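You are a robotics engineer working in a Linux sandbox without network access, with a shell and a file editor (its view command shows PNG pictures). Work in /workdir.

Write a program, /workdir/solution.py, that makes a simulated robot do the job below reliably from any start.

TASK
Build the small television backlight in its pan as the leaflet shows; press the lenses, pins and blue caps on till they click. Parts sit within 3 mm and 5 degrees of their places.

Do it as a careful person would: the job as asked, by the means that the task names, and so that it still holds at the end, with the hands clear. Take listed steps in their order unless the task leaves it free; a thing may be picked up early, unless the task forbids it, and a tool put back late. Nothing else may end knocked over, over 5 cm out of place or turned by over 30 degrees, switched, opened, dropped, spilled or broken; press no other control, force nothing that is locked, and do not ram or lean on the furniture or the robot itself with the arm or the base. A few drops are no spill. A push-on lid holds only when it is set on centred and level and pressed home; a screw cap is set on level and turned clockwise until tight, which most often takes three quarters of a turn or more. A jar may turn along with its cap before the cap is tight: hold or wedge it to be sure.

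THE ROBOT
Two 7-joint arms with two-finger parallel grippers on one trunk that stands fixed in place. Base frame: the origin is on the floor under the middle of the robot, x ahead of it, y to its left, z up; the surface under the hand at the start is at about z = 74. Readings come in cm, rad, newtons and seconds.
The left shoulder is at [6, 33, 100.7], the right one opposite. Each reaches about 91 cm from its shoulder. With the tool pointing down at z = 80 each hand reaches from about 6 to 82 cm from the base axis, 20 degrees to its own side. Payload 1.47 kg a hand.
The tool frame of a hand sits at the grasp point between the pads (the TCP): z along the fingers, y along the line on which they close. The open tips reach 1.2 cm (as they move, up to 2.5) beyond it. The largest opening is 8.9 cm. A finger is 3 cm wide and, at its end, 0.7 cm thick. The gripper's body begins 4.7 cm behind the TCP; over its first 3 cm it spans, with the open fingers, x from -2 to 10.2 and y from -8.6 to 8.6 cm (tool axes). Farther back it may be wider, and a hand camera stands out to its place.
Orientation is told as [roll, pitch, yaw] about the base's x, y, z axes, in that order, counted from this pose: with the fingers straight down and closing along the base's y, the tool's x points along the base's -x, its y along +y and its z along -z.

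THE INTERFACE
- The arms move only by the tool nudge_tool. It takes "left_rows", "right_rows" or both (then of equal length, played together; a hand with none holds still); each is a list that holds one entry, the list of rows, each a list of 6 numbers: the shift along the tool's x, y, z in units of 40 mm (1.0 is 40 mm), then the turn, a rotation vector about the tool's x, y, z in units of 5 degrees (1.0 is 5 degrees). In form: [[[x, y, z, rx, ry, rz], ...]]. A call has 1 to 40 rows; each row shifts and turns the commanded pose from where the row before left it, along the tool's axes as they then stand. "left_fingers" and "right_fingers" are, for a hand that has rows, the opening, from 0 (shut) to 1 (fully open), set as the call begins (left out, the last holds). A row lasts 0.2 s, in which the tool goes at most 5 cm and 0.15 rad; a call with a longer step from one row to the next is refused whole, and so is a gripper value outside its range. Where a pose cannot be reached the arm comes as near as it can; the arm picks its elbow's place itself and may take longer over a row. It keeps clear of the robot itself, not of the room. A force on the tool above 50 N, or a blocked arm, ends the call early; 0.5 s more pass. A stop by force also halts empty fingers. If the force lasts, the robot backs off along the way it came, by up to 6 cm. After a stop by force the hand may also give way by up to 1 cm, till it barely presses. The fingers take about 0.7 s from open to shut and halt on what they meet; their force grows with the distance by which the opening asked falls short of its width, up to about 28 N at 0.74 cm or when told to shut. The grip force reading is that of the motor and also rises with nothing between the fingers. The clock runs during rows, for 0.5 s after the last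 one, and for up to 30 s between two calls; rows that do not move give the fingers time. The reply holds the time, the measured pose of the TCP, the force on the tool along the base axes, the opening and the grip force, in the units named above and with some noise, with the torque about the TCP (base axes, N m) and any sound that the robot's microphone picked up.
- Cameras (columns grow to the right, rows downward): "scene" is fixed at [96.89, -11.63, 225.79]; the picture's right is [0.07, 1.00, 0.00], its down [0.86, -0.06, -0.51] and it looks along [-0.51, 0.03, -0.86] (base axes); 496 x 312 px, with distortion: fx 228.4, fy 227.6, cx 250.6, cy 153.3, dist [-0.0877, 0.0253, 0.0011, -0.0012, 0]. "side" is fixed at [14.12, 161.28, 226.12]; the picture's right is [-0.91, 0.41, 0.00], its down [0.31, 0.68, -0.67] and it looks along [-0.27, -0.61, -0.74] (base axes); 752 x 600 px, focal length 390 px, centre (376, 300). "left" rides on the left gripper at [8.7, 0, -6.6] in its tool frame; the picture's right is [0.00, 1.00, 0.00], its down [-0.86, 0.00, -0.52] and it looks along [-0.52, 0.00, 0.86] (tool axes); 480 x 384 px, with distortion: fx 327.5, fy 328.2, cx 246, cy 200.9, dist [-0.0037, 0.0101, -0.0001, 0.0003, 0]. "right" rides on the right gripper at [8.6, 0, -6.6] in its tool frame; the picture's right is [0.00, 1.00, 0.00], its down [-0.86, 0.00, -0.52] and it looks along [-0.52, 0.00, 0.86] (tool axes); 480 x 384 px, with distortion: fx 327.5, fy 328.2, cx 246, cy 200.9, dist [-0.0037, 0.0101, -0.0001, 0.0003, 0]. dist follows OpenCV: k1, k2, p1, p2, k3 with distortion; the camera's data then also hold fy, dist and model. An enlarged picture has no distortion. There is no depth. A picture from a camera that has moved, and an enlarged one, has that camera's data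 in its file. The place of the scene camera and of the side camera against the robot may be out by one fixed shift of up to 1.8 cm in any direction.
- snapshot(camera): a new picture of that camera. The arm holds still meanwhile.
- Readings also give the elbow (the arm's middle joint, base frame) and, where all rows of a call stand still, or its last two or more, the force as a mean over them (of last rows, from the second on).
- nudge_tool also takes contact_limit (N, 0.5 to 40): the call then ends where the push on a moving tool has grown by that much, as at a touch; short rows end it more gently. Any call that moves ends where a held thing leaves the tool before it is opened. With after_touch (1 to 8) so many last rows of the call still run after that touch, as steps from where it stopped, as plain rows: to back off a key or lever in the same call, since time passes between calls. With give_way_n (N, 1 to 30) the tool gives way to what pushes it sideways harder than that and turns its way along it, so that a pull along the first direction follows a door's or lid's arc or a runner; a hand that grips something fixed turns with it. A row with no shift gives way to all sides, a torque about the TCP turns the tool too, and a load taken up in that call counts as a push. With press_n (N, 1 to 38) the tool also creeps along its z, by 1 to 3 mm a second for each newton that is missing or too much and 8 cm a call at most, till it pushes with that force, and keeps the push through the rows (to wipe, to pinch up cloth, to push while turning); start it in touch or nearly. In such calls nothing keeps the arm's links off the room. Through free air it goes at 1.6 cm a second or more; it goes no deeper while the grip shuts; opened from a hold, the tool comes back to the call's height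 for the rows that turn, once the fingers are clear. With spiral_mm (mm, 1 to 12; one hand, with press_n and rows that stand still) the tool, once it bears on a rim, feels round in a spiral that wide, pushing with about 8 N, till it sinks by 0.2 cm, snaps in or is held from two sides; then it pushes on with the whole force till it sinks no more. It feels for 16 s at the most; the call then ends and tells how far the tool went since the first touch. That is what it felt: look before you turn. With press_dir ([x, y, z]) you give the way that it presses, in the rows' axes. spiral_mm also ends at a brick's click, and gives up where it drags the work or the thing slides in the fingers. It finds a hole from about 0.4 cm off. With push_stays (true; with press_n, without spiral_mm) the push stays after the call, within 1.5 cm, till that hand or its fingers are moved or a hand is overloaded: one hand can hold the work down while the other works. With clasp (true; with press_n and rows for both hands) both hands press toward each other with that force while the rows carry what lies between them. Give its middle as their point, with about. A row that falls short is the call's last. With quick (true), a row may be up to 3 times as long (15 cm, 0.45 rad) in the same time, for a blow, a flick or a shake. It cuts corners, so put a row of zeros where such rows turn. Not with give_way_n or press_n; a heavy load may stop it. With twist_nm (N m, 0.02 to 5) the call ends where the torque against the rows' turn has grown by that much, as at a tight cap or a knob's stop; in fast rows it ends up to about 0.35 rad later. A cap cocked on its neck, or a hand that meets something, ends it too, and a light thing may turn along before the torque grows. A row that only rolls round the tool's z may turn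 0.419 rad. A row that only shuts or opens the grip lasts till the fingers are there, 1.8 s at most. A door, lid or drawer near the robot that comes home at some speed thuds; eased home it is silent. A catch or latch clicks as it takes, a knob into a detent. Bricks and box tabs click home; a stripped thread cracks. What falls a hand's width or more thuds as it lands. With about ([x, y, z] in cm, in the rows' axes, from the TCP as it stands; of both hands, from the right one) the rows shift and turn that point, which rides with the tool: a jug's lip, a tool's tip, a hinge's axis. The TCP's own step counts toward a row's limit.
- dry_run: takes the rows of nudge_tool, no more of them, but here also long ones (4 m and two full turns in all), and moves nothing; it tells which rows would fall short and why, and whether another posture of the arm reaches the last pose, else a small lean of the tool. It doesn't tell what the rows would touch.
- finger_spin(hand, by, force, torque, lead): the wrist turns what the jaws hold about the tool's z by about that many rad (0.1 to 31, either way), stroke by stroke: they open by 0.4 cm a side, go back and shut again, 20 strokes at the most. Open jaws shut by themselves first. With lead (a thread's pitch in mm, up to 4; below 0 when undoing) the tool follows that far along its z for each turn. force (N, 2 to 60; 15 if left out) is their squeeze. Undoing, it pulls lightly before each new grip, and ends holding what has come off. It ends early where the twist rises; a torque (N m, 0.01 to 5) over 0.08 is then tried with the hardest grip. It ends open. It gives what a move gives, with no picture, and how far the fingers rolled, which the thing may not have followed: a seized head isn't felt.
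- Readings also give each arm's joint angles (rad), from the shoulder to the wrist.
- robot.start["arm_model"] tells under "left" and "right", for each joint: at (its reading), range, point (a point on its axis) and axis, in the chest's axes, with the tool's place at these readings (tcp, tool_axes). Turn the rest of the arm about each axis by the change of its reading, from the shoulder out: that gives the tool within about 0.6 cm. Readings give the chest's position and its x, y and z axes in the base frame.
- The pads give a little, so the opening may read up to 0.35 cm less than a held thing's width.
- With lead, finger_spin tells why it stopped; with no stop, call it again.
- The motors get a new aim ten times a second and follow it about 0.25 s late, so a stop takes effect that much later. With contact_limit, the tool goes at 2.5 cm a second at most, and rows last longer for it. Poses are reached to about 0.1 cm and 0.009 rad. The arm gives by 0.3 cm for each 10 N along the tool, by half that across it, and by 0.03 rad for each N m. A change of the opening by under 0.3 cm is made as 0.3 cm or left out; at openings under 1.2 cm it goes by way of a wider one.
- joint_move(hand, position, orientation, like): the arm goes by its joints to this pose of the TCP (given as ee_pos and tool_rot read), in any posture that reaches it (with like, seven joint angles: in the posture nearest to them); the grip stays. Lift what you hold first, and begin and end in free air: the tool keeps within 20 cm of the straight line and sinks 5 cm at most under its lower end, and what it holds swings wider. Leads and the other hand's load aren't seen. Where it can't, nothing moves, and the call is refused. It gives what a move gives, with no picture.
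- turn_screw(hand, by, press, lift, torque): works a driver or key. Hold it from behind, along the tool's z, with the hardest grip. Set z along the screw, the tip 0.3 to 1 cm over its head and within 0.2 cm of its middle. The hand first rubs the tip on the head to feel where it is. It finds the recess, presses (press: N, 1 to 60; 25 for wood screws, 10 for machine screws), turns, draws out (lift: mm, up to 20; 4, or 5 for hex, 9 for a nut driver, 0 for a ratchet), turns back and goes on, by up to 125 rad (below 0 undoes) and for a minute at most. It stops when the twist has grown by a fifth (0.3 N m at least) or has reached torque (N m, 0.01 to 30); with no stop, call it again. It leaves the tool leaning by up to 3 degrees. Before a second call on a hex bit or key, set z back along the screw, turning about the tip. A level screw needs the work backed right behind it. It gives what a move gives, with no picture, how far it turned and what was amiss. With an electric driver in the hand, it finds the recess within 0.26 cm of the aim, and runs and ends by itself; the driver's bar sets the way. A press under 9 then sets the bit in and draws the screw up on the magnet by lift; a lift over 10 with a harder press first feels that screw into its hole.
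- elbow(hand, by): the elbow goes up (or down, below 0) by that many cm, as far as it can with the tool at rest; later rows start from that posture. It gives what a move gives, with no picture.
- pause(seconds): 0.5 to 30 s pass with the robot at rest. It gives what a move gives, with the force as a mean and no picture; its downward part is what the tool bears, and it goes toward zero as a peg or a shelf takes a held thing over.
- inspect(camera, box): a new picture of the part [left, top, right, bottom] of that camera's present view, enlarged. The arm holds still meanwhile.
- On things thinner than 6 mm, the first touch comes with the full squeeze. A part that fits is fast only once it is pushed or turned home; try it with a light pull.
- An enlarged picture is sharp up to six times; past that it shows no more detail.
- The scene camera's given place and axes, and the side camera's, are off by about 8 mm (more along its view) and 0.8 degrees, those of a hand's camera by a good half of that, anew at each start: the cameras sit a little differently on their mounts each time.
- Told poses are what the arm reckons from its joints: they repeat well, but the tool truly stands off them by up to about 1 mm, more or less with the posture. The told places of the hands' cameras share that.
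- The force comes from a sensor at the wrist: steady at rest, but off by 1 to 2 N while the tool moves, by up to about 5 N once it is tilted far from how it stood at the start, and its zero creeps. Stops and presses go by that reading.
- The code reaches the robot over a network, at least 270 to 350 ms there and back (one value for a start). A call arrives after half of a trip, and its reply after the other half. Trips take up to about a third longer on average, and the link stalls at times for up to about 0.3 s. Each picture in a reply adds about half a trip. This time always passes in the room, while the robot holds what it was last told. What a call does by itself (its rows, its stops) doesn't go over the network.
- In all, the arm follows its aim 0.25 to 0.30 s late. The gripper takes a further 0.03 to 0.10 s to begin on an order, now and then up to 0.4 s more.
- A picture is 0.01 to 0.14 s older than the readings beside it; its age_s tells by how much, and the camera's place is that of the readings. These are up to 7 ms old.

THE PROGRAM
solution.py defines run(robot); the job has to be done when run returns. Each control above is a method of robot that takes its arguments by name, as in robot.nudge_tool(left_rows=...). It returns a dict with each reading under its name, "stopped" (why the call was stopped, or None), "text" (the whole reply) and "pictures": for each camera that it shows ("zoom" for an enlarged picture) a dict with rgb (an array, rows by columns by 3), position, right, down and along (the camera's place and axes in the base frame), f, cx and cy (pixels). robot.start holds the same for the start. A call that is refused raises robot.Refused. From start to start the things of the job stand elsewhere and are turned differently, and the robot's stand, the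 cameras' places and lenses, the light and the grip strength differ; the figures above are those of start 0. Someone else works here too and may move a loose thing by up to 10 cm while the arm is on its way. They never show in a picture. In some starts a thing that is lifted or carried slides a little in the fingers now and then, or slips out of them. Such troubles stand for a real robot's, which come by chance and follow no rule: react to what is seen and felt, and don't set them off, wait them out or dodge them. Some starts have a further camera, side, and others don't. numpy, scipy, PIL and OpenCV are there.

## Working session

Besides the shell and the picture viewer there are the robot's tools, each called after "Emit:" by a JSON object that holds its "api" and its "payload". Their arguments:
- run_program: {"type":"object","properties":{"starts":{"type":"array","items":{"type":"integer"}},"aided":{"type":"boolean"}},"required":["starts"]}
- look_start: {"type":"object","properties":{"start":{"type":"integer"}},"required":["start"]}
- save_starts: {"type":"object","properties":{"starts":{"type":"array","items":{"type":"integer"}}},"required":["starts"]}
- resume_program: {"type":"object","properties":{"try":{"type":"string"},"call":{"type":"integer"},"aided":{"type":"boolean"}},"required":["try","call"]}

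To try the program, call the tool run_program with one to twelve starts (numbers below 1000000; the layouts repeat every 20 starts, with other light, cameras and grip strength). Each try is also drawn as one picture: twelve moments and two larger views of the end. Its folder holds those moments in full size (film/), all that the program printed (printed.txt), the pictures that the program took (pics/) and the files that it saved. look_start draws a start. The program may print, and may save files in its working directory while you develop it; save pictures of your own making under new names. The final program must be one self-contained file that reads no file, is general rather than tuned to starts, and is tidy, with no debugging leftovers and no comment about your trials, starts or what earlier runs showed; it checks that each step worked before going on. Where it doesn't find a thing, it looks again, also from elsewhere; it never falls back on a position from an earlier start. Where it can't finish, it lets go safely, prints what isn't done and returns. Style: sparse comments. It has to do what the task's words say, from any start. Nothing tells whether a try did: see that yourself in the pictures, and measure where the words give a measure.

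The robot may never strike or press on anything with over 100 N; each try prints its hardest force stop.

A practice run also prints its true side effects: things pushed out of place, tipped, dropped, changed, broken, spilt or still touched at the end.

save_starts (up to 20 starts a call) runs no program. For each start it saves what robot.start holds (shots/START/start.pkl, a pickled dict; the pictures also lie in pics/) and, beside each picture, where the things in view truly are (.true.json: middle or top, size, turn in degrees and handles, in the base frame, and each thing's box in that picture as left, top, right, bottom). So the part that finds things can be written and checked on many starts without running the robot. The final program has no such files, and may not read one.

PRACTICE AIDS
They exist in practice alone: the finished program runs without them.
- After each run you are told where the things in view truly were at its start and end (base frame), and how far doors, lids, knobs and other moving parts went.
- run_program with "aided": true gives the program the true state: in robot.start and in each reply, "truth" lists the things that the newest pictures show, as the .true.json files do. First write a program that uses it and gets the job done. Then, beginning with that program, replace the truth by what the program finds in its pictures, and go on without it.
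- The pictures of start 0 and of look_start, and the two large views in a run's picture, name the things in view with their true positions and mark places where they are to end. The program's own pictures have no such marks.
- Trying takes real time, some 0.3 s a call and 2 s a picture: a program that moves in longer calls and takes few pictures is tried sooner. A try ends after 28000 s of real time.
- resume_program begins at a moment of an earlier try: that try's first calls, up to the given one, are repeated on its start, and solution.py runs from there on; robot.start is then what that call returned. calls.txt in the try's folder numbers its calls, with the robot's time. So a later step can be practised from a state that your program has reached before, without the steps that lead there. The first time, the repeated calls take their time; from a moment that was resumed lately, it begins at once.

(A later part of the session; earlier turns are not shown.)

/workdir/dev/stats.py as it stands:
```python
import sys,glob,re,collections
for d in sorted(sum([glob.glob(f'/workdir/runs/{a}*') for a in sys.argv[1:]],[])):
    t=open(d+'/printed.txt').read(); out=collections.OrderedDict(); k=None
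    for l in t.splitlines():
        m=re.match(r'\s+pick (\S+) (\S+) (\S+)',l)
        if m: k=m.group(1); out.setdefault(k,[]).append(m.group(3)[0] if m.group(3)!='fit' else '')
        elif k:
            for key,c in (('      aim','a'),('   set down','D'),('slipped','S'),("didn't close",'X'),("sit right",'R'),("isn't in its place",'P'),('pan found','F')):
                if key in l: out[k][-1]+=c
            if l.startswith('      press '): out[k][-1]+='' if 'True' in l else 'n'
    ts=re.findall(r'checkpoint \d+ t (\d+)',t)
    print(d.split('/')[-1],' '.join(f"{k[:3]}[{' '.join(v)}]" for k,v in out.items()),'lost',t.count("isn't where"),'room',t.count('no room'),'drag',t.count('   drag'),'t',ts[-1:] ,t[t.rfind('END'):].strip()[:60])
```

Emit:
{"api": "run_program", "payload": {"starts": [120,121,122,125,126,127,128,130,131,133,134,136], "aided": true}}

```text
start 120: the program ran to its end; ended at 1200 s after 601 calls; force stops 0; side effects: none; picture: runs/036_start120/film.png
truly, at the start (base frame, cm): small backlight pan middle [70.3, -17.2, 76.3], turned -91.0 degrees; short light strip middle [48.6, -25.0, 75.7], turned 49.0 degrees; short light strip middle [47.3, -43.3, 74.8], turned 4.0 degrees; short light strip middle [74.6, 8.6, 74.3], turned 54.0 degrees; small white reflector middle [73.3, 12.9, 74.9], turned -82.0 degrees; small diffuser middle [74.6, -45.0, 76.1], turned -91.0 degrees; black panel frame middle [55.2, -44.0, 74.4], turned -93.0 degrees; round lens middle [53.6, 19.5, 75.8], turned -90.0 degrees; round lens middle [53.6, 15.5, 75.8], turned -90.0 degrees; round lens middle [53.6, 11.5, 75.8], turned -90.0 degrees; round lens middle [58.6, 19.5, 75.8], turned -90.0 degrees; round lens middle [58.6, 15.5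, 75.8], turned -90.0 degrees; round lens middle [58.6, 11.5, 75.8], turned -90.0 degrees; support pin middle [76.8, -1.2, 74.5], turned -139.0 degrees; support pin middle [69.2, -1.2, 74.5], turned 14.0 degrees; blue push cap middle [52.4, -5.8, 74.6], turned -142.0 degrees
truly, at the end (base frame, cm): small backlight pan middle [70.3, -17.2, 76.3], turned -90.0 degrees; short light strip middle [70.2, -17.2, 74.9], turned 90.0 degrees; small white reflector middle [70.3, -17.1, 75.7], turned -90.0 degrees; small diffuser middle [70.3, -17.2, 76.9], turned 90.0 degrees; black panel frame middle [70.2, -17.2, 77.4], turned 90.0 degrees; blue push cap middle [63.7, -6.6, 78.5], turned -111.0 degrees; blue push cap middle [63.6, -27.8, 78.5], turned -105.0 degrees; silver tuner middle [56.2, -68.4, 74.8], turned -89.0 degrees; white tray middle [64.6, 52.5, 75.2], turned -90.0 degrees; black loudspeaker middle [65.6, -67.5, 74.9], turned -92.0 degrees; plate rest middle [74.6, -45.0, 75.0], turned -91.0 degrees; white spares box inner wall middle [67.1, -78.7, 74.1], turned to 0.0 degrees (shut 90.0, open 0.0); white spares box wall top middle [67.1, -81.4, 74.1], turned to -0.0 degrees (shut 90.0, open 0.0); white spares box front wall middle [67.1, -84.2, 74.1], turned to -0.0 degrees (shut 90.0, open 0.0); white spares box right side middle [56.0, -94.8, 74.1], turned to 0.0 degrees (shut 90.0, open 0.0); white spares box middle [67.1, -94.8, 74.1], turned 180.0 degrees
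truly, parts that move: white spares box inner wall turns from 90 (shut) to 0 (open) degrees: 0 at the start, 0 to 0 on the way, 0 at the end; white spares box front wall turns from 90 (shut) to 0 (open) degrees: -0 at the start, -0 to -0 on the way, -0 at the end; white spares box right side turns from 90 (shut) to 0 (open) degrees: 0 at the start, 0 to 0 on the way, 0 at the end; white spares box wall top turns from 90 (shut) to 0 (open) degrees: -0 at the start, -0 to -0 on the way, -0 at the end
                                                                                                                                                                                                                                                                                                                                                                                                                                                                                                                                                                                                                                                                                                                                                                                                                                                                                                                                                                                                                                                                                                                                                                                                                                                                                                                                                                                                                                                                                                                                                                                                                                                                                                                                                                                                                                                                                                                                                                       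                                                                                                                                                                                                                                                                                                                                                                                                                                                                                                                                                                                                                      END {}

start 121: the program ran to its end; ended at 1019 s after 521 calls; force stops 0; side effects: none; picture: runs/036_start121/film.png
truly, at the start (base frame, cm): small backlight pan middle [69.3, -16.1, 76.3], turned 90.0 degrees; short light strip middle [72.3, 14.9, 75.2], turned -35.0 degrees; short light strip middle [61.0, 9.1, 75.5], turned 152.0 degrees; short light strip middle [49.5, -19.4, 75.8], turned -33.0 degrees; small white reflector middle [69.0, 13.1, 74.9], turned 179.0 degrees; small diffuser middle [73.1, -48.8, 76.1], turned -84.0 degrees; black panel frame middle [54.7, -47.7, 74.4], turned -94.0 degrees; round lens middle [48.6, 19.5, 75.8], turned -90.0 degrees; round lens middle [48.6, 15.5, 75.8], turned -90.0 degrees; round lens middle [48.6, 11.5, 75.8], turned -90.0 degrees; round lens middle [53.6, 19.5, 75.8], turned -90.0 degrees; round lens middle [53.6, 15.5, 75.8], turned -90.0 degrees; round lens middle [53.6, 11.5, 75.8], turned -90.0 degrees; support pin middle [59.9, -1.0, 74.5], turned -132.0 degrees; support pin middle [59.3, 21.5, 74.5], turned 159.0 degrees; blue push cap middle [44.1, -6.6, 74.6], turned 28.0 degrees
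truly, at the end (base frame, cm): small backlight pan middle [69.1, -15.9, 76.3], turned 89.0 degrees; short light strip middle [69.0, -22.3, 74.9], turned -91.0 degrees; short light strip middle [69.1, -15.9, 74.9], turned 89.0 degrees; short light strip middle [69.2, -9.5, 74.9], turned -91.0 degrees; small white reflector middle [69.2, -15.8, 75.7], turned 89.0 degrees; small diffuser middle [69.2, -15.9, 76.9], turned 89.0 degrees; black panel frame middle [69.1, -15.9, 77.4], turned 89.0 degrees; blue push cap middle [62.4, -26.4, 78.5], turned -28.0 degrees; blue push cap middle [62.6, -5.2, 78.5], turned 10.0 degrees; white tray middle [59.6, 52.5, 75.2], turned -90.0 degrees; silver tuner middle [51.6, -68.1, 74.8], turned -90.0 degrees; black loudspeaker middle [60.6, -67.5, 74.9], turned -92.0 degrees; orange lens pack middle [69.6, -67.5, 75.0], turned -95.0 degrees; plate rest middle [73.1, -48.8, 75.0], turned -84.0 degrees; white spares box inner wall middle [62.1, -78.7, 74.1], turned to 0.0 degrees (shut 90.0, open 0.0); white spares box wall top middle [62.1, -81.4, 74.1], turned to -0.0 degrees (shut 90.0, open 0.0)
truly, parts that move: white spares box inner wall turns from 90 (shut) to 0 (open) degrees: 0 at the start, 0 to 0 on the way, 0 at the end; white spares box front wall turns from 90 (shut) to 0 (open) degrees: -0 at the start, -0 to -0 on the way, -0 at the end; white spares box right front ear turns from 90 (shut) to 0 (open) degrees: -0 at the start, -0 to -0 on the way, -0 at the end; white spares box left side turns from 90 (shut) to 0 (open) degrees: 0 at the start, 0 to 0 on the way, 0 at the end; white spares box right side turns from 90 (shut) to 0 (open) degrees: 0 at the start, 0 to 0 on the way, 0 at the end; white spares box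 wall top turns from 90 (shut) to 0 (open) degrees: -0 at the start, -0 to -0 on the way, -0 at the end
                                                                                                                                                                                                                                                                                                                                                                                                                                                                                                                                                                                                                                                                                                                                                                                                                                                                                                                                                                                                                                                                                                                                                                                                                                                                                                                                                                                                                                                                                                                                                                                                                                                                                                                                                                                                                                                                                                                                                                                                                                                                                                                                                                                                                                                                                                                                                                                        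                                                                                                                                                                                                     END {}

start 122: the program ran to its end; ended at 1815 s after 827 calls; force stops 0; side effects: none; picture: runs/036_start122/film.png
truly, at the start (base frame, cm): small backlight pan middle [70.1, -6.0, 76.3], turned -90.0 degrees; short light strip middle [54.2, -15.1, 75.0], turned 32.0 degrees; short light strip middle [80.0, -9.1, 74.2], turned -176.0 degrees; short light strip middle [53.3, -35.3, 74.8], turned 91.0 degrees; small white reflector middle [76.6, 32.4, 74.9], turned 87.0 degrees; small diffuser middle [77.9, -37.3, 76.1], turned -83.0 degrees; black panel frame middle [56.5, -36.4, 74.4], turned -93.0 degrees; round lens middle [53.6, 29.5, 75.8], turned -90.0 degrees; round lens middle [53.6, 25.5, 75.8], turned -90.0 degrees; round lens middle [53.6, 21.5, 75.8], turned -90.0 degrees; round lens middle [58.6, 29.5, 75.8], turned -90.0 degrees; round lens middle [58.6, 25.5, 75.8], turned -90.0 degrees; round lens middle [58.6, 21.5, 75.8], turned -90.0 degrees; support pin middle [47.0, 1.2, 74.5], turned 104.0 degrees; blue push cap middle [78.4, 10.2, 74.6], turned -131.0 degrees; blue push cap middle [48.6, 18.2, 74.6], turned 135.0 degrees
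truly, at the end (base frame, cm): small backlight pan middle [69.1, -6.1, 76.3], turned -89.0 degrees; short light strip middle [68.9, 0.3, 74.9], turned 91.0 degrees; short light strip middle [69.1, -6.1, 74.9], turned -89.0 degrees; short light strip middle [69.3, -12.5, 74.9], turned 92.0 degrees; small white reflector middle [69.1, -6.1, 75.7], turned 92.0 degrees; small diffuser middle [69.1, -6.2, 76.9], turned 91.0 degrees; black panel frame middle [69.1, -6.2, 77.4], turned 91.0 degrees; blue push cap middle [76.0, -16.6, 78.5], turned 62.0 degrees; silver tuner middle [56.6, -58.1, 74.8], turned -90.0 degrees; black loudspeaker middle [65.6, -57.5, 74.9], turned -92.0 degrees; white tray middle [64.6, 62.5, 75.2], turned -90.0 degrees; white spares box inner wall middle [67.1, -68.7, 74.1], turned to 0.0 degrees (shut 90.0, open 0.0); white spares box right front ear middle [56.0, -74.1, 74.1], turned to -0.0 degrees (shut 90.0, open 0.0); white spares box wall top middle [67.1, -71.4, 74.1], turned to -0.0 degrees (shut 90.0, open 0.0); orange lens pack middle [74.6, -57.5, 75.0], turned -95.0 degrees; white spares box front wall middle [67.1, -74.2, 74.1], turned to -0.0 degrees (shut 90.0, open 0.0)
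truly, parts that move: white spares box inner wall turns from 90 (shut) to 0 (open) degrees: 0 at the start, 0 to 0 on the way, 0 at the end; white spares box right front ear turns from 90 (shut) to 0 (open) degrees: -0 at the start, -0 to -0 on the way, -0 at the end; white spares box wall top turns from 90 (shut) to 0 (open) degrees: -0 at the start, -0 to -0 on the way, -0 at the end; white spares box front wall turns from 90 (shut) to 0 (open) degrees: -0 at the start, -0 to -0 on the way, -0 at the end; white spares box right side turns from 90 (shut) to 0 (open) degrees: 0 at the start, 0 to 0 on the way, 0 at the end; white spares box left front ear turns from 90 (shut) to 0 (open) degrees: -0 at the start, -0 to -0 on the way, -0 at the end
                                                                                                                                                                                                                                                                                                                                                                                                                                                                                                                                                                                                                                                                                                                                                                                                                                                                                                                                                                                                                                                                                                                                                                                                                                                                                                                                                                                                                                                                                                                                                                                                                                                                                                        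                                                                                                                                                                                                                                                                                                                                                                                                                                                                                                                                                                                                                                                                                                                                                                                                                                                                             END {'cap': 1}

start 125: the simulator could not run this start; take another

start 126: the simulator could not run this start; take another

start 127: the simulator could not run this start; take another

start 128: the program ran to its end; ended at 1122 s after 554 calls; force stops 0; side effects: none; picture: runs/036_start128/film.png
truly, at the start (base frame, cm): small backlight pan middle [74.8, -23.0, 76.3], turned -89.0 degrees; short light strip middle [63.1, -17.3, 75.4], turned 171.0 degrees; short light strip middle [67.0, -53.2, 74.7], turned -45.0 degrees; short light strip middle [65.4, -56.6, 74.6], turned 81.0 degrees; small white reflector middle [80.4, 0.7, 74.9], turned -97.0 degrees; small diffuser middle [83.7, -53.1, 76.1], turned -84.0 degrees; black panel frame middle [64.2, -53.4, 74.4], turned -84.0 degrees; round lens middle [58.6, 14.5, 75.8], turned -90.0 degrees; round lens middle [58.6, 10.5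, 75.8], turned -90.0 degrees; round lens middle [58.6, 6.5, 75.8], turned -90.0 degrees; round lens middle [63.6, 14.5, 75.8], turned -90.0 degrees; round lens middle [63.6, 10.5, 75.8], turned -90.0 degrees; round lens middle [63.6, 6.5, 75.8], turned -90.0 degrees; support pin middle [75.6, 18.7, 74.5], turned -178.0 degrees; support pin middle [70.5, 12.0, 74.5], turned -78.0 degrees; blue push cap middle [52.5, -9.4, 74.6], turned 132.0 degrees
truly, at the end (base frame, cm): small backlight pan middle [74.7, -23.0, 76.3], turned -89.0 degrees; short light strip middle [74.7, -16.5, 74.9], turned -89.0 degrees; small white reflector middle [74.7, -22.9, 75.7], turned -89.0 degrees; small diffuser middle [74.8, -22.9, 76.9], turned -90.0 degrees; black panel frame middle [74.8, -23.0, 77.4], turned -89.0 degrees; round lens middle [77.4, -16.5, 75.3], turned -19.0 degrees; round lens middle [72.0, -16.6, 75.3], turned -91.0 degrees; support pin middle [74.8, -26.2, 75.6], turned 171.0 degrees; support pin middle [74.7, -19.8, 75.6], turned 165.0 degrees; blue push cap middle [81.4, -33.5, 78.5], turned 72.0 degrees; silver tuner middle [61.6, -73.1, 74.8], turned -90.0 degrees; white tray middle [69.6, 47.5, 75.2], turned -90.0 degrees; orange lens pack middle [79.6, -72.5, 75.0], turned -95.0 degrees; plate rest middle [83.7, -53.1, 75.0], turned -84.0 degrees; white spares box inner wall middle [72.1, -83.7, 74.1], turned to 0.0 degrees (shut 90.0, open 0.0); white spares box front wall middle [72.1, -89.2, 74.1], turned to -0.0 degrees (shut 90.0, open 0.0)
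truly, parts that move: white spares box inner wall turns from 90 (shut) to 0 (open) degrees: 0 at the start, 0 to 0 on the way, 0 at the end; white spares box front wall turns from 90 (shut) to 0 (open) degrees: -0 at the start, -0 to -0 on the way, -0 at the end
                                                                                                                                                                                                                                                                                                                                                                                                                                                                                                                                                                                                                                                                                                                                                                                                                                                                                                                                                                                                                                                                                                                                                                                                                                                                                                                                                                                                                                                                                                                                                                                                                                                                                                                                                                                                                                                                                                                                                                                                                                                                                                                                                                                                                       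                                                                                                                                                                                                                                                                                                                                                                      END {}

start 130: the program ran to its end; ended at 1808 s after 835 calls; force stops 0; side effects: none; picture: runs/036_start130/film.png
truly, at the start (base frame, cm): small backlight pan middle [73.0, -12.3, 76.3], turned -86.0 degrees; short light strip middle [51.9, -33.3, 74.7], turned 122.0 degrees; short light strip middle [49.6, -24.9, 74.8], turned -109.0 degrees; short light strip middle [59.5, -44.0, 75.1], turned 171.0 degrees; small white reflector middle [77.9, 24.5, 74.9], turned -130.0 degrees; small diffuser middle [77.5, -40.9, 76.1], turned -89.0 degrees; black panel frame middle [54.2, -37.2, 74.4], turned -92.0 degrees; round lens middle [54.6, 25.4, 75.8], turned -84.0 degrees; round lens middle [55.0, 21.5, 75.8], turned -84.0 degrees; round lens middle [55.4, 17.5, 75.8], turned -84.0 degrees; round lens middle [59.6, 25.9, 75.8], turned -84.0 degrees; round lens middle [60.0, 22.0, 75.8], turned -84.0 degrees; round lens middle [60.4, 18.0, 75.8], turned -84.0 degrees; support pin middle [76.7, 5.0, 74.5], turned 87.0 degrees; support pin middle [50.6, 13.3, 74.5], turned -52.0 degrees; blue push cap middle [67.3, 6.4, 74.6], turned -123.0 degrees
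truly, at the end (base frame, cm): small backlight pan middle [73.3, -12.4, 76.3], turned -86.0 degrees; short light strip middle [72.8, -6.0, 74.9], turned 94.0 degrees; short light strip middle [73.7, -18.8, 74.9], turned -86.0 degrees; short light strip middle [72.9, -14.7, 75.0], turned 64.0 degrees; small white reflector middle [77.9, 24.5, 74.9], turned -130.0 degrees; small diffuser middle [77.5, -40.9, 76.1], turned -89.0 degrees; black panel frame middle [54.7, -58.2, 75.4], turned -76.0 degrees; round lens middle [76.4, -18.6, 75.3], turned -82.0 degrees; round lens middle [71.0, -19.0, 75.3], turned -98.0 degrees; round lens middle [63.3, -39.7, 74.4], turned 143.0 degrees; round lens middle [76.4, -12.1, 75.1], turned -107.0 degrees; round lens middle [75.5, -5.8, 75.3], turned -80.0 degrees; round lens middle [70.1, -6.2, 75.3], turned -71.0 degrees; black loudspeaker middle [65.6, -62.5, 74.9], turned -92.0 degrees; silver tuner middle [56.6, -63.1, 74.8], turned -90.0 degrees; white tray middle [64.6, 57.5, 75.2], turned -90.0 degrees
truly, parts that move: white spares box inner wall turns from 90 (shut) to 0 (open) degrees: 0 at the start, 0 to 0 on the way, 0 at the end; white spares box right front ear turns from 90 (shut) to 0 (open) degrees: -0 at the start, -0 to -0 on the way, -0 at the end; white spares box wall top turns from 90 (shut) to 0 (open) degrees: -0 at the start, -0 to -0 on the way, -0 at the end
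                                                                                                                                                                                                                                                                                                                                                                                                                                                                                                                                                                                                                                                                                                                                                                                                                                                                                                                                                                                                                                                                                                                                                                                                                                                                                                                                                                                                                                                                                                                                                                                                                                                                                                                                                                                                                                                                                                                                                                                                                                                                                                                                                                                                                                                                                                                                                                                                                                                                                                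                     END {'lens': 2, 'reflector': 1, 'pin': 2, 'diffuser': 1, 'frame': 1, 'cap': 4}

start 131: the program ran to its end; ended at 1152 s after 548 calls; force stops 0; side effects: none; picture: runs/036_start131/film.png
truly, at the start (base frame, cm): small backlight pan middle [66.1, -11.5, 76.3], turned -91.0 degrees; short light strip middle [58.6, 4.1, 74.8], turned -75.0 degrees; short light strip middle [73.7, 8.4, 75.2], turned 48.0 degrees; short light strip middle [58.6, 5.5, 74.8], turned -77.0 degrees; small white reflector middle [71.2, 17.0, 74.9], turned -2.0 degrees; small diffuser middle [70.2, -40.1, 76.1], turned -96.0 degrees; black panel frame middle [50.0, -41.7, 74.4], turned -96.0 degrees; round lens middle [48.6, 24.5, 75.8], turned -90.0 degrees; round lens middle [48.6, 20.5, 75.8], turned -90.0 degrees; round lens middle [48.6, 16.5, 75.8], turned -90.0 degrees; round lens middle [53.6, 24.5, 75.8], turned -90.0 degrees; round lens middle [53.6, 20.5, 75.8], turned -90.0 degrees; round lens middle [53.6, 16.5, 75.8], turned -90.0 degrees; support pin middle [41.2, 5.1, 74.5], turned 134.0 degrees; support pin middle [81.3, -4.4, 74.5], turned -63.0 degrees; blue push cap middle [42.8, 10.6, 74.6], turned 11.0 degrees
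truly, at the end (base frame, cm): small backlight pan middle [66.2, -11.4, 76.3], turned -91.0 degrees; short light strip middle [66.2, -11.4, 74.9], turned -91.0 degrees; short light strip middle [66.4, -5.0, 74.9], turned -91.0 degrees; small white reflector middle [66.3, -11.3, 75.7], turned -91.0 degrees; small diffuser middle [64.3, 15.4, 74.1], turned -89.0 degrees; black panel frame middle [50.0, -41.7, 74.4], turned -96.0 degrees; round lens middle [69.1, -5.0, 75.3], turned -123.0 degrees; round lens middle [63.7, -4.9, 75.3], turned -104.0 degrees; round lens middle [68.9, -11.4, 75.3], turned -74.0 degrees; round lens middle [63.5, -11.3, 75.3], turned -109.0 degrees; support pin middle [66.3, -8.2, 75.6], turned 111.0 degrees; blue push cap middle [42.8, 10.6, 74.6], turned 11.0 degrees; blue push cap middle [43.7, 12.0, 74.6], turned -32.0 degrees; silver tuner middle [51.6, -63.1, 74.8], turned -90.0 degrees; black loudspeaker middle [60.6, -62.5, 74.9], turned -92.0 degrees; peg board middle [51.0, 14.9, 74.8], turned -90.0 degrees
truly, parts that move: white spares box inner wall turns from 90 (shut) to 0 (open) degrees: 0 at the start, 0 to 0 on the way, 0 at the end; white spares box left front ear turns from 90 (shut) to 0 (open) degrees: -0 at the start, -0 to -0 on the way, -0 at the end; white spares box front wall turns from 90 (shut) to 0 (open) degrees: -0 at the start, -0 to -0 on the way, -0 at the end; white spares box right front ear turns from 90 (shut) to 0 (open) degrees: -0 at the start, -0 to -0 on the way, -0 at the end; white spares box wall top turns from 90 (shut) to 0 (open) degrees: -0 at the start, -0 to -0 on the way, -0 at the end; white spares box right side turns from 90 (shut) to 0 (open) degrees: 0 at the start, 0 to 0 on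 the way, 0 at the end
                                                                                                                                                                                                                                                                                                                                                                                                                                                                                                                                                                                                                                                                                                                                                                                                                                                                                                                                                                                                                                                                                                                                                                                                                                                                                                                                                                                                                                                                                                                                                                                                                                                                                                                                                                                                                                                                                                                                                                                                                                                                                                                                                                                                                                                                                                                                                                                                                                                                         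                                                                                 END {'diffuser': 1, 'frame': 1, 'cap': 4}

start 133: the simulator could not run this start; take another

start 134: the program ran to its end; ended at 2361 s after 966 calls; force stops 0; side effects: bl pin0 on the floor; picture: runs/036_start134/film.png
truly, at the start (base frame, cm): small backlight pan middle [69.1, -17.8, 76.3], turned -92.0 degrees; short light strip middle [55.4, -38.8, 74.6], turned -85.0 degrees; short light strip middle [51.6, -34.9, 74.8], turned 66.0 degrees; short light strip middle [51.3, -51.8, 75.1], turned 52.0 degrees; small white reflector middle [80.5, 11.0, 74.9], turned 90.0 degrees; small diffuser middle [74.6, -44.5, 76.1], turned -90.0 degrees; black panel frame middle [56.5, -46.8, 74.4], turned -76.0 degrees; round lens middle [57.4, 18.9, 75.8], turned -88.0 degrees; round lens middle [57.6, 14.9, 75.8], turned -88.0 degrees; round lens middle [57.7, 10.9, 75.8], turned -88.0 degrees; round lens middle [62.4, 19.1, 75.8], turned -88.0 degrees; round lens middle [62.5, 15.1, 75.8], turned -88.0 degrees; round lens middle [62.7, 11.1, 75.8], turned -88.0 degrees; support pin middle [50.3, 19.3, 74.5], turned -42.0 degrees; support pin middle [53.4, 8.3, 74.5], turned 176.0 degrees; blue push cap middle [53.1, -1.4, 74.6], turned 3.0 degrees
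truly, at the end (base frame, cm): small backlight pan middle [68.9, -17.7, 76.3], turned -92.0 degrees; short light strip middle [69.0, -17.6, 74.9], turned -92.0 degrees; short light strip middle [69.1, -11.2, 74.9], turned 88.0 degrees; short light strip middle [68.7, -24.0, 74.9], turned 88.0 degrees; small white reflector middle [68.9, -17.5, 75.7], turned 88.0 degrees; small diffuser middle [74.6, -44.5, 76.1], turned -90.0 degrees; black panel frame middle [54.1, -62.6, 74.4], turned -90.0 degrees; round lens middle [71.4, -24.1, 75.3], turned -76.0 degrees; round lens middle [71.8, -11.3, 75.3], turned -62.0 degrees; round lens middle [66.3, -17.5, 75.3], turned -92.0 degrees; round lens middle [71.7, -17.7, 75.3], turned -72.0 degrees; round lens middle [66.0, -23.9, 75.3], turned -95.0 degrees; round lens middle [66.4, -11.1, 75.3], turned -96.0 degrees; support pin middle [69.0, -14.5, 75.6], turned 115.0 degrees; blue push cap middle [80.8, -13.0, 74.6], turned 88.0 degrees; blue push cap middle [71.7, 15.7, 74.6], turned -113.0 degrees
truly, parts that move: white spares box inner wall turns from 90 (shut) to 0 (open) degrees: 0 at the start, 0 to 0 on the way, 0 at the end; white spares box right front ear turns from 90 (shut) to 0 (open) degrees: -0 at the start, -0 to -0 on the way, -0 at the end; white spares box wall top turns from 90 (shut) to 0 (open) degrees: -0 at the start, -0 to -0 on the way, -0 at the end; white spares box front wall turns from 90 (shut) to 0 (open) degrees: -0 at the start, -0 to -0 on the way, -0 at the end; white spares box left front ear turns from 90 (shut) to 0 (open) degrees: -0 at the start, -0 to -0 on the way, -0 at the end
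                                                                                                                                                                                                                                                                                                                                                                                                                                                                                                                                                                                                                                                                                                                                                                                                                                                                                                                                                                                                                                                                                                                                                                                                                                                                                                                                                                                                                                                                                                                                                                                                                                                                                                                                                                                                                                                                                                                                                                                                                                                                                                                                                                                                                                                                                                                                                                                                                                                                                                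                                                END {'pin': 1, 'diffuser': 1, 'frame': 1, 'cap': 4}

start 136: the simulator could not run this start; take another
```

```bash
cd /workdir && python3 dev/stats.py 036 | cut -c1-250
```

```text
036_start120 str[a a a] len[a a a a a a] ref[a] pin[sD tD sD tD a tD sD tD a] dif[a] fra[aFaFa] cap[a a a a] lost 0 room 0 drag 0 t ['1197'] END {}
036_start121 str[a a a] len[S a a a a a a] ref[a] pin[tD a tD a] cap[D a a a a] dif[a] fra[a] lost 0 room 0 drag 0 t ['1016'] END {}
036_start122 str[a a S D tD a] len[a an an a a a] ref[a] pin[tD a sD tD a] dif[a] fra[a] cap[a annD a annann a annann] lost 2 room 3 drag 3 t ['1660'] END {'cap': 1}
036_start125 str[a a a] fra[D] len[a a a a a a] ref[a] pin[sD tD a tD sD a] dif[a] lost 1 room 1 drag 0 t ['823'] 
036_start126 str[a a S sD tD a] len[a a a a a a] ref[a] pin[sD tD tD a a] lost 0 room 0 drag 0 t ['786'] 
036_start127 str[a S a a] len[a a a a a a] ref[a] pin[tD a tD a] lost 0 room 0 drag 0 t ['739'] 
036_start128 str[sS sD a a a] len[a a a a a S a] ref[a] pin[tD a tD a] dif[aa] fra[a] cap[a a a a] lost 1 room 0 drag 0 t ['1119'] END {}
036_start130 str[a X a tD  S a] fra[D D] len[a annann annann a annann a annann annann annann annann annann sD annann annann tD] lost 2 room 2 drag 0 t ['1742'] END {'lens': 2, 'reflector': 1, 'pin': 2, 'diffuser': 1, 'fr
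036_start131 str[a a a] len[a a a a a a] ref[a] pin[sD tD an tD sa] dif[D S S S S S S S S S] lost 1 room 0 drag 0 t ['1102'] END {'diffuser': 1, 'frame': 1, 'cap': 4}
036_start133 str[a S aS a a] len[a a a a a a] ref[a] pin[tDS tD an t] lost 0 room 0 drag 0 t ['732'] 
036_start134 str[a a a] fra[D] len[a a a a a a] ref[a] pin[tD annannannannD D sD tD annannannannD a tX] lost 8 room 1 drag 0 t ['2265'] END {'pin': 1, 'diffuser': 1, 'frame': 1, 'cap': 4}
036_start136 str[aa a a] len[annann a a annann a] lost 1 room 3 drag 3 t ['680'] 
```

```bash
cd /workdir && ls runs | tail -20 && python3 dev/stats.py 036 && wc -l src/*.py && cat tailx.sh short.sh mk.sh build.sh
```

```text
032_start118
032_start119
032_start123
032_start124
032_start129
033_start113
034_start76
035_start113
036_start120
036_start121
036_start122
036_start125
036_start126
036_start127
036_start128
036_start130
036_start131
036_start133
036_start134
036_start136
036_start120 str[a a a] len[a a a a a a] ref[a] pin[sD tD sD tD a tD sD tD a] dif[a] fra[aFaFa] cap[a a a a] lost 0 room 0 drag 0 t ['1197'] END {}
036_start121 str[a a a] len[S a a a a a a] ref[a] pin[tD a tD a] cap[D a a a a] dif[a] fra[a] lost 0 room 0 drag 0 t ['1016'] END {}
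036_start122 str[a a S D tD a] len[a an an a a a] ref[a] pin[tD a sD tD a] dif[a] fra[a] cap[a annD a annann a annann] lost 2 room 3 drag 3 t ['1660'] END {'cap': 1}
036_start125 str[a a a] fra[D] len[a a a a a a] ref[a] pin[sD tD a tD sD a] dif[a] lost 1 room 1 drag 0 t ['823'] 
036_start126 str[a a S sD tD a] len[a a a a a a] ref[a] pin[sD tD tD a a] lost 0 room 0 drag 0 t ['786'] 
036_start127 str[a S a a] len[a a a a a a] ref[a] pin[tD a tD a] lost 0 room 0 drag 0 t ['739'] 
036_start128 str[sS sD a a a] len[a a a a a S a] ref[a] pin[tD a tD a] dif[aa] fra[a] cap[a a a a] lost 1 room 0 drag 0 t ['1119'] END {}
036_start130 str[a X a tD  S a] fra[D D] len[a annann annann a annann a annann annann annann annann annann sD annann annann tD] lost 2 room 2 drag 0 t ['1742'] END {'lens': 2, 'reflector': 1, 'pin': 2, 'diffuser': 1, 'fr
036_start131 str[a a a] len[a a a a a a] ref[a] pin[sD tD an tD sa] dif[D S S S S S S S S S] lost 1 room 0 drag 0 t ['1102'] END {'diffuser': 1, 'frame': 1, 'cap': 4}
036_start133 str[a S aS a a] len[a a a a a a] ref[a] pin[tDS tD an t] lost 0 room 0 drag 0 t ['732'] 
036_start134 str[a a a] fra[D] len[a a a a a a] ref[a] pin[tD annannannannD D sD tD annannannannD a tX] lost 8 room 1 drag 0 t ['2265'] END {'pin': 1, 'diffuser': 1, 'frame': 1, 'cap': 4}
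036_start136 str[aa a a] len[annann a a annann a] lost 1 room 3 drag 3 t ['680'] 
   114 src/10_geometry.py
    60 src/20_view.py
   186 src/22_edges.py
   124 src/24_parts.py
    84 src/25_heights.py
   349 src/26_survey.py
   125 src/28_bench.py
   275 src/30_hand.py
   488 src/34_grasps.py
   128 src/40_moves.py
   163 src/42_measure.py
   420 src/44_job.py
  2516 total
#!/bin/bash
# tailx.sh RUN N : the last N lines of the compact log
./short.sh $1 | cut -c1-140 | grep -v -E 'grounded|^ circled' | tail -n $2
#!/bin/bash
W=${W:-150} ./show.sh $1 | grep -v -E '^ *(aim|sway|down|pan |seat |press|level)|hold firm|^ *$|heard: snap|^#[0-9]* pan|untangle' | sed -e 's/array(//g; s/np.float64//g; s/## checkpoint/##/'
#!/bin/bash
# mk.sh "only kinds" [resume state file] ["lens=2,pin=1,p=.4" injected drops] : dev build
cd /workdir; echo "ONLY = '$1'; RESUME = '$2'; DROPS.update(dict($3))" > /tmp/cfg.py; ./build.sh dev/p_dev.py /tmp/cfg.py ${@:4}
#!/bin/bash
# build.sh [extra files]: concatenates src/*.py (or only those below 40 when extras are given) into solution.py
cd /workdir
python3 - "$@" <<'PY'
import sys,glob
fs=sorted(glob.glob('src/*.py'))
out='\n\n\n'.join(open(f).read().strip('\n') for f in fs+sys.argv[1:])+'\n'
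compile(out,'solution.py','exec'); open('solution.py','w').write(out); print(len(out.split('\n')),'lines')
PY
```

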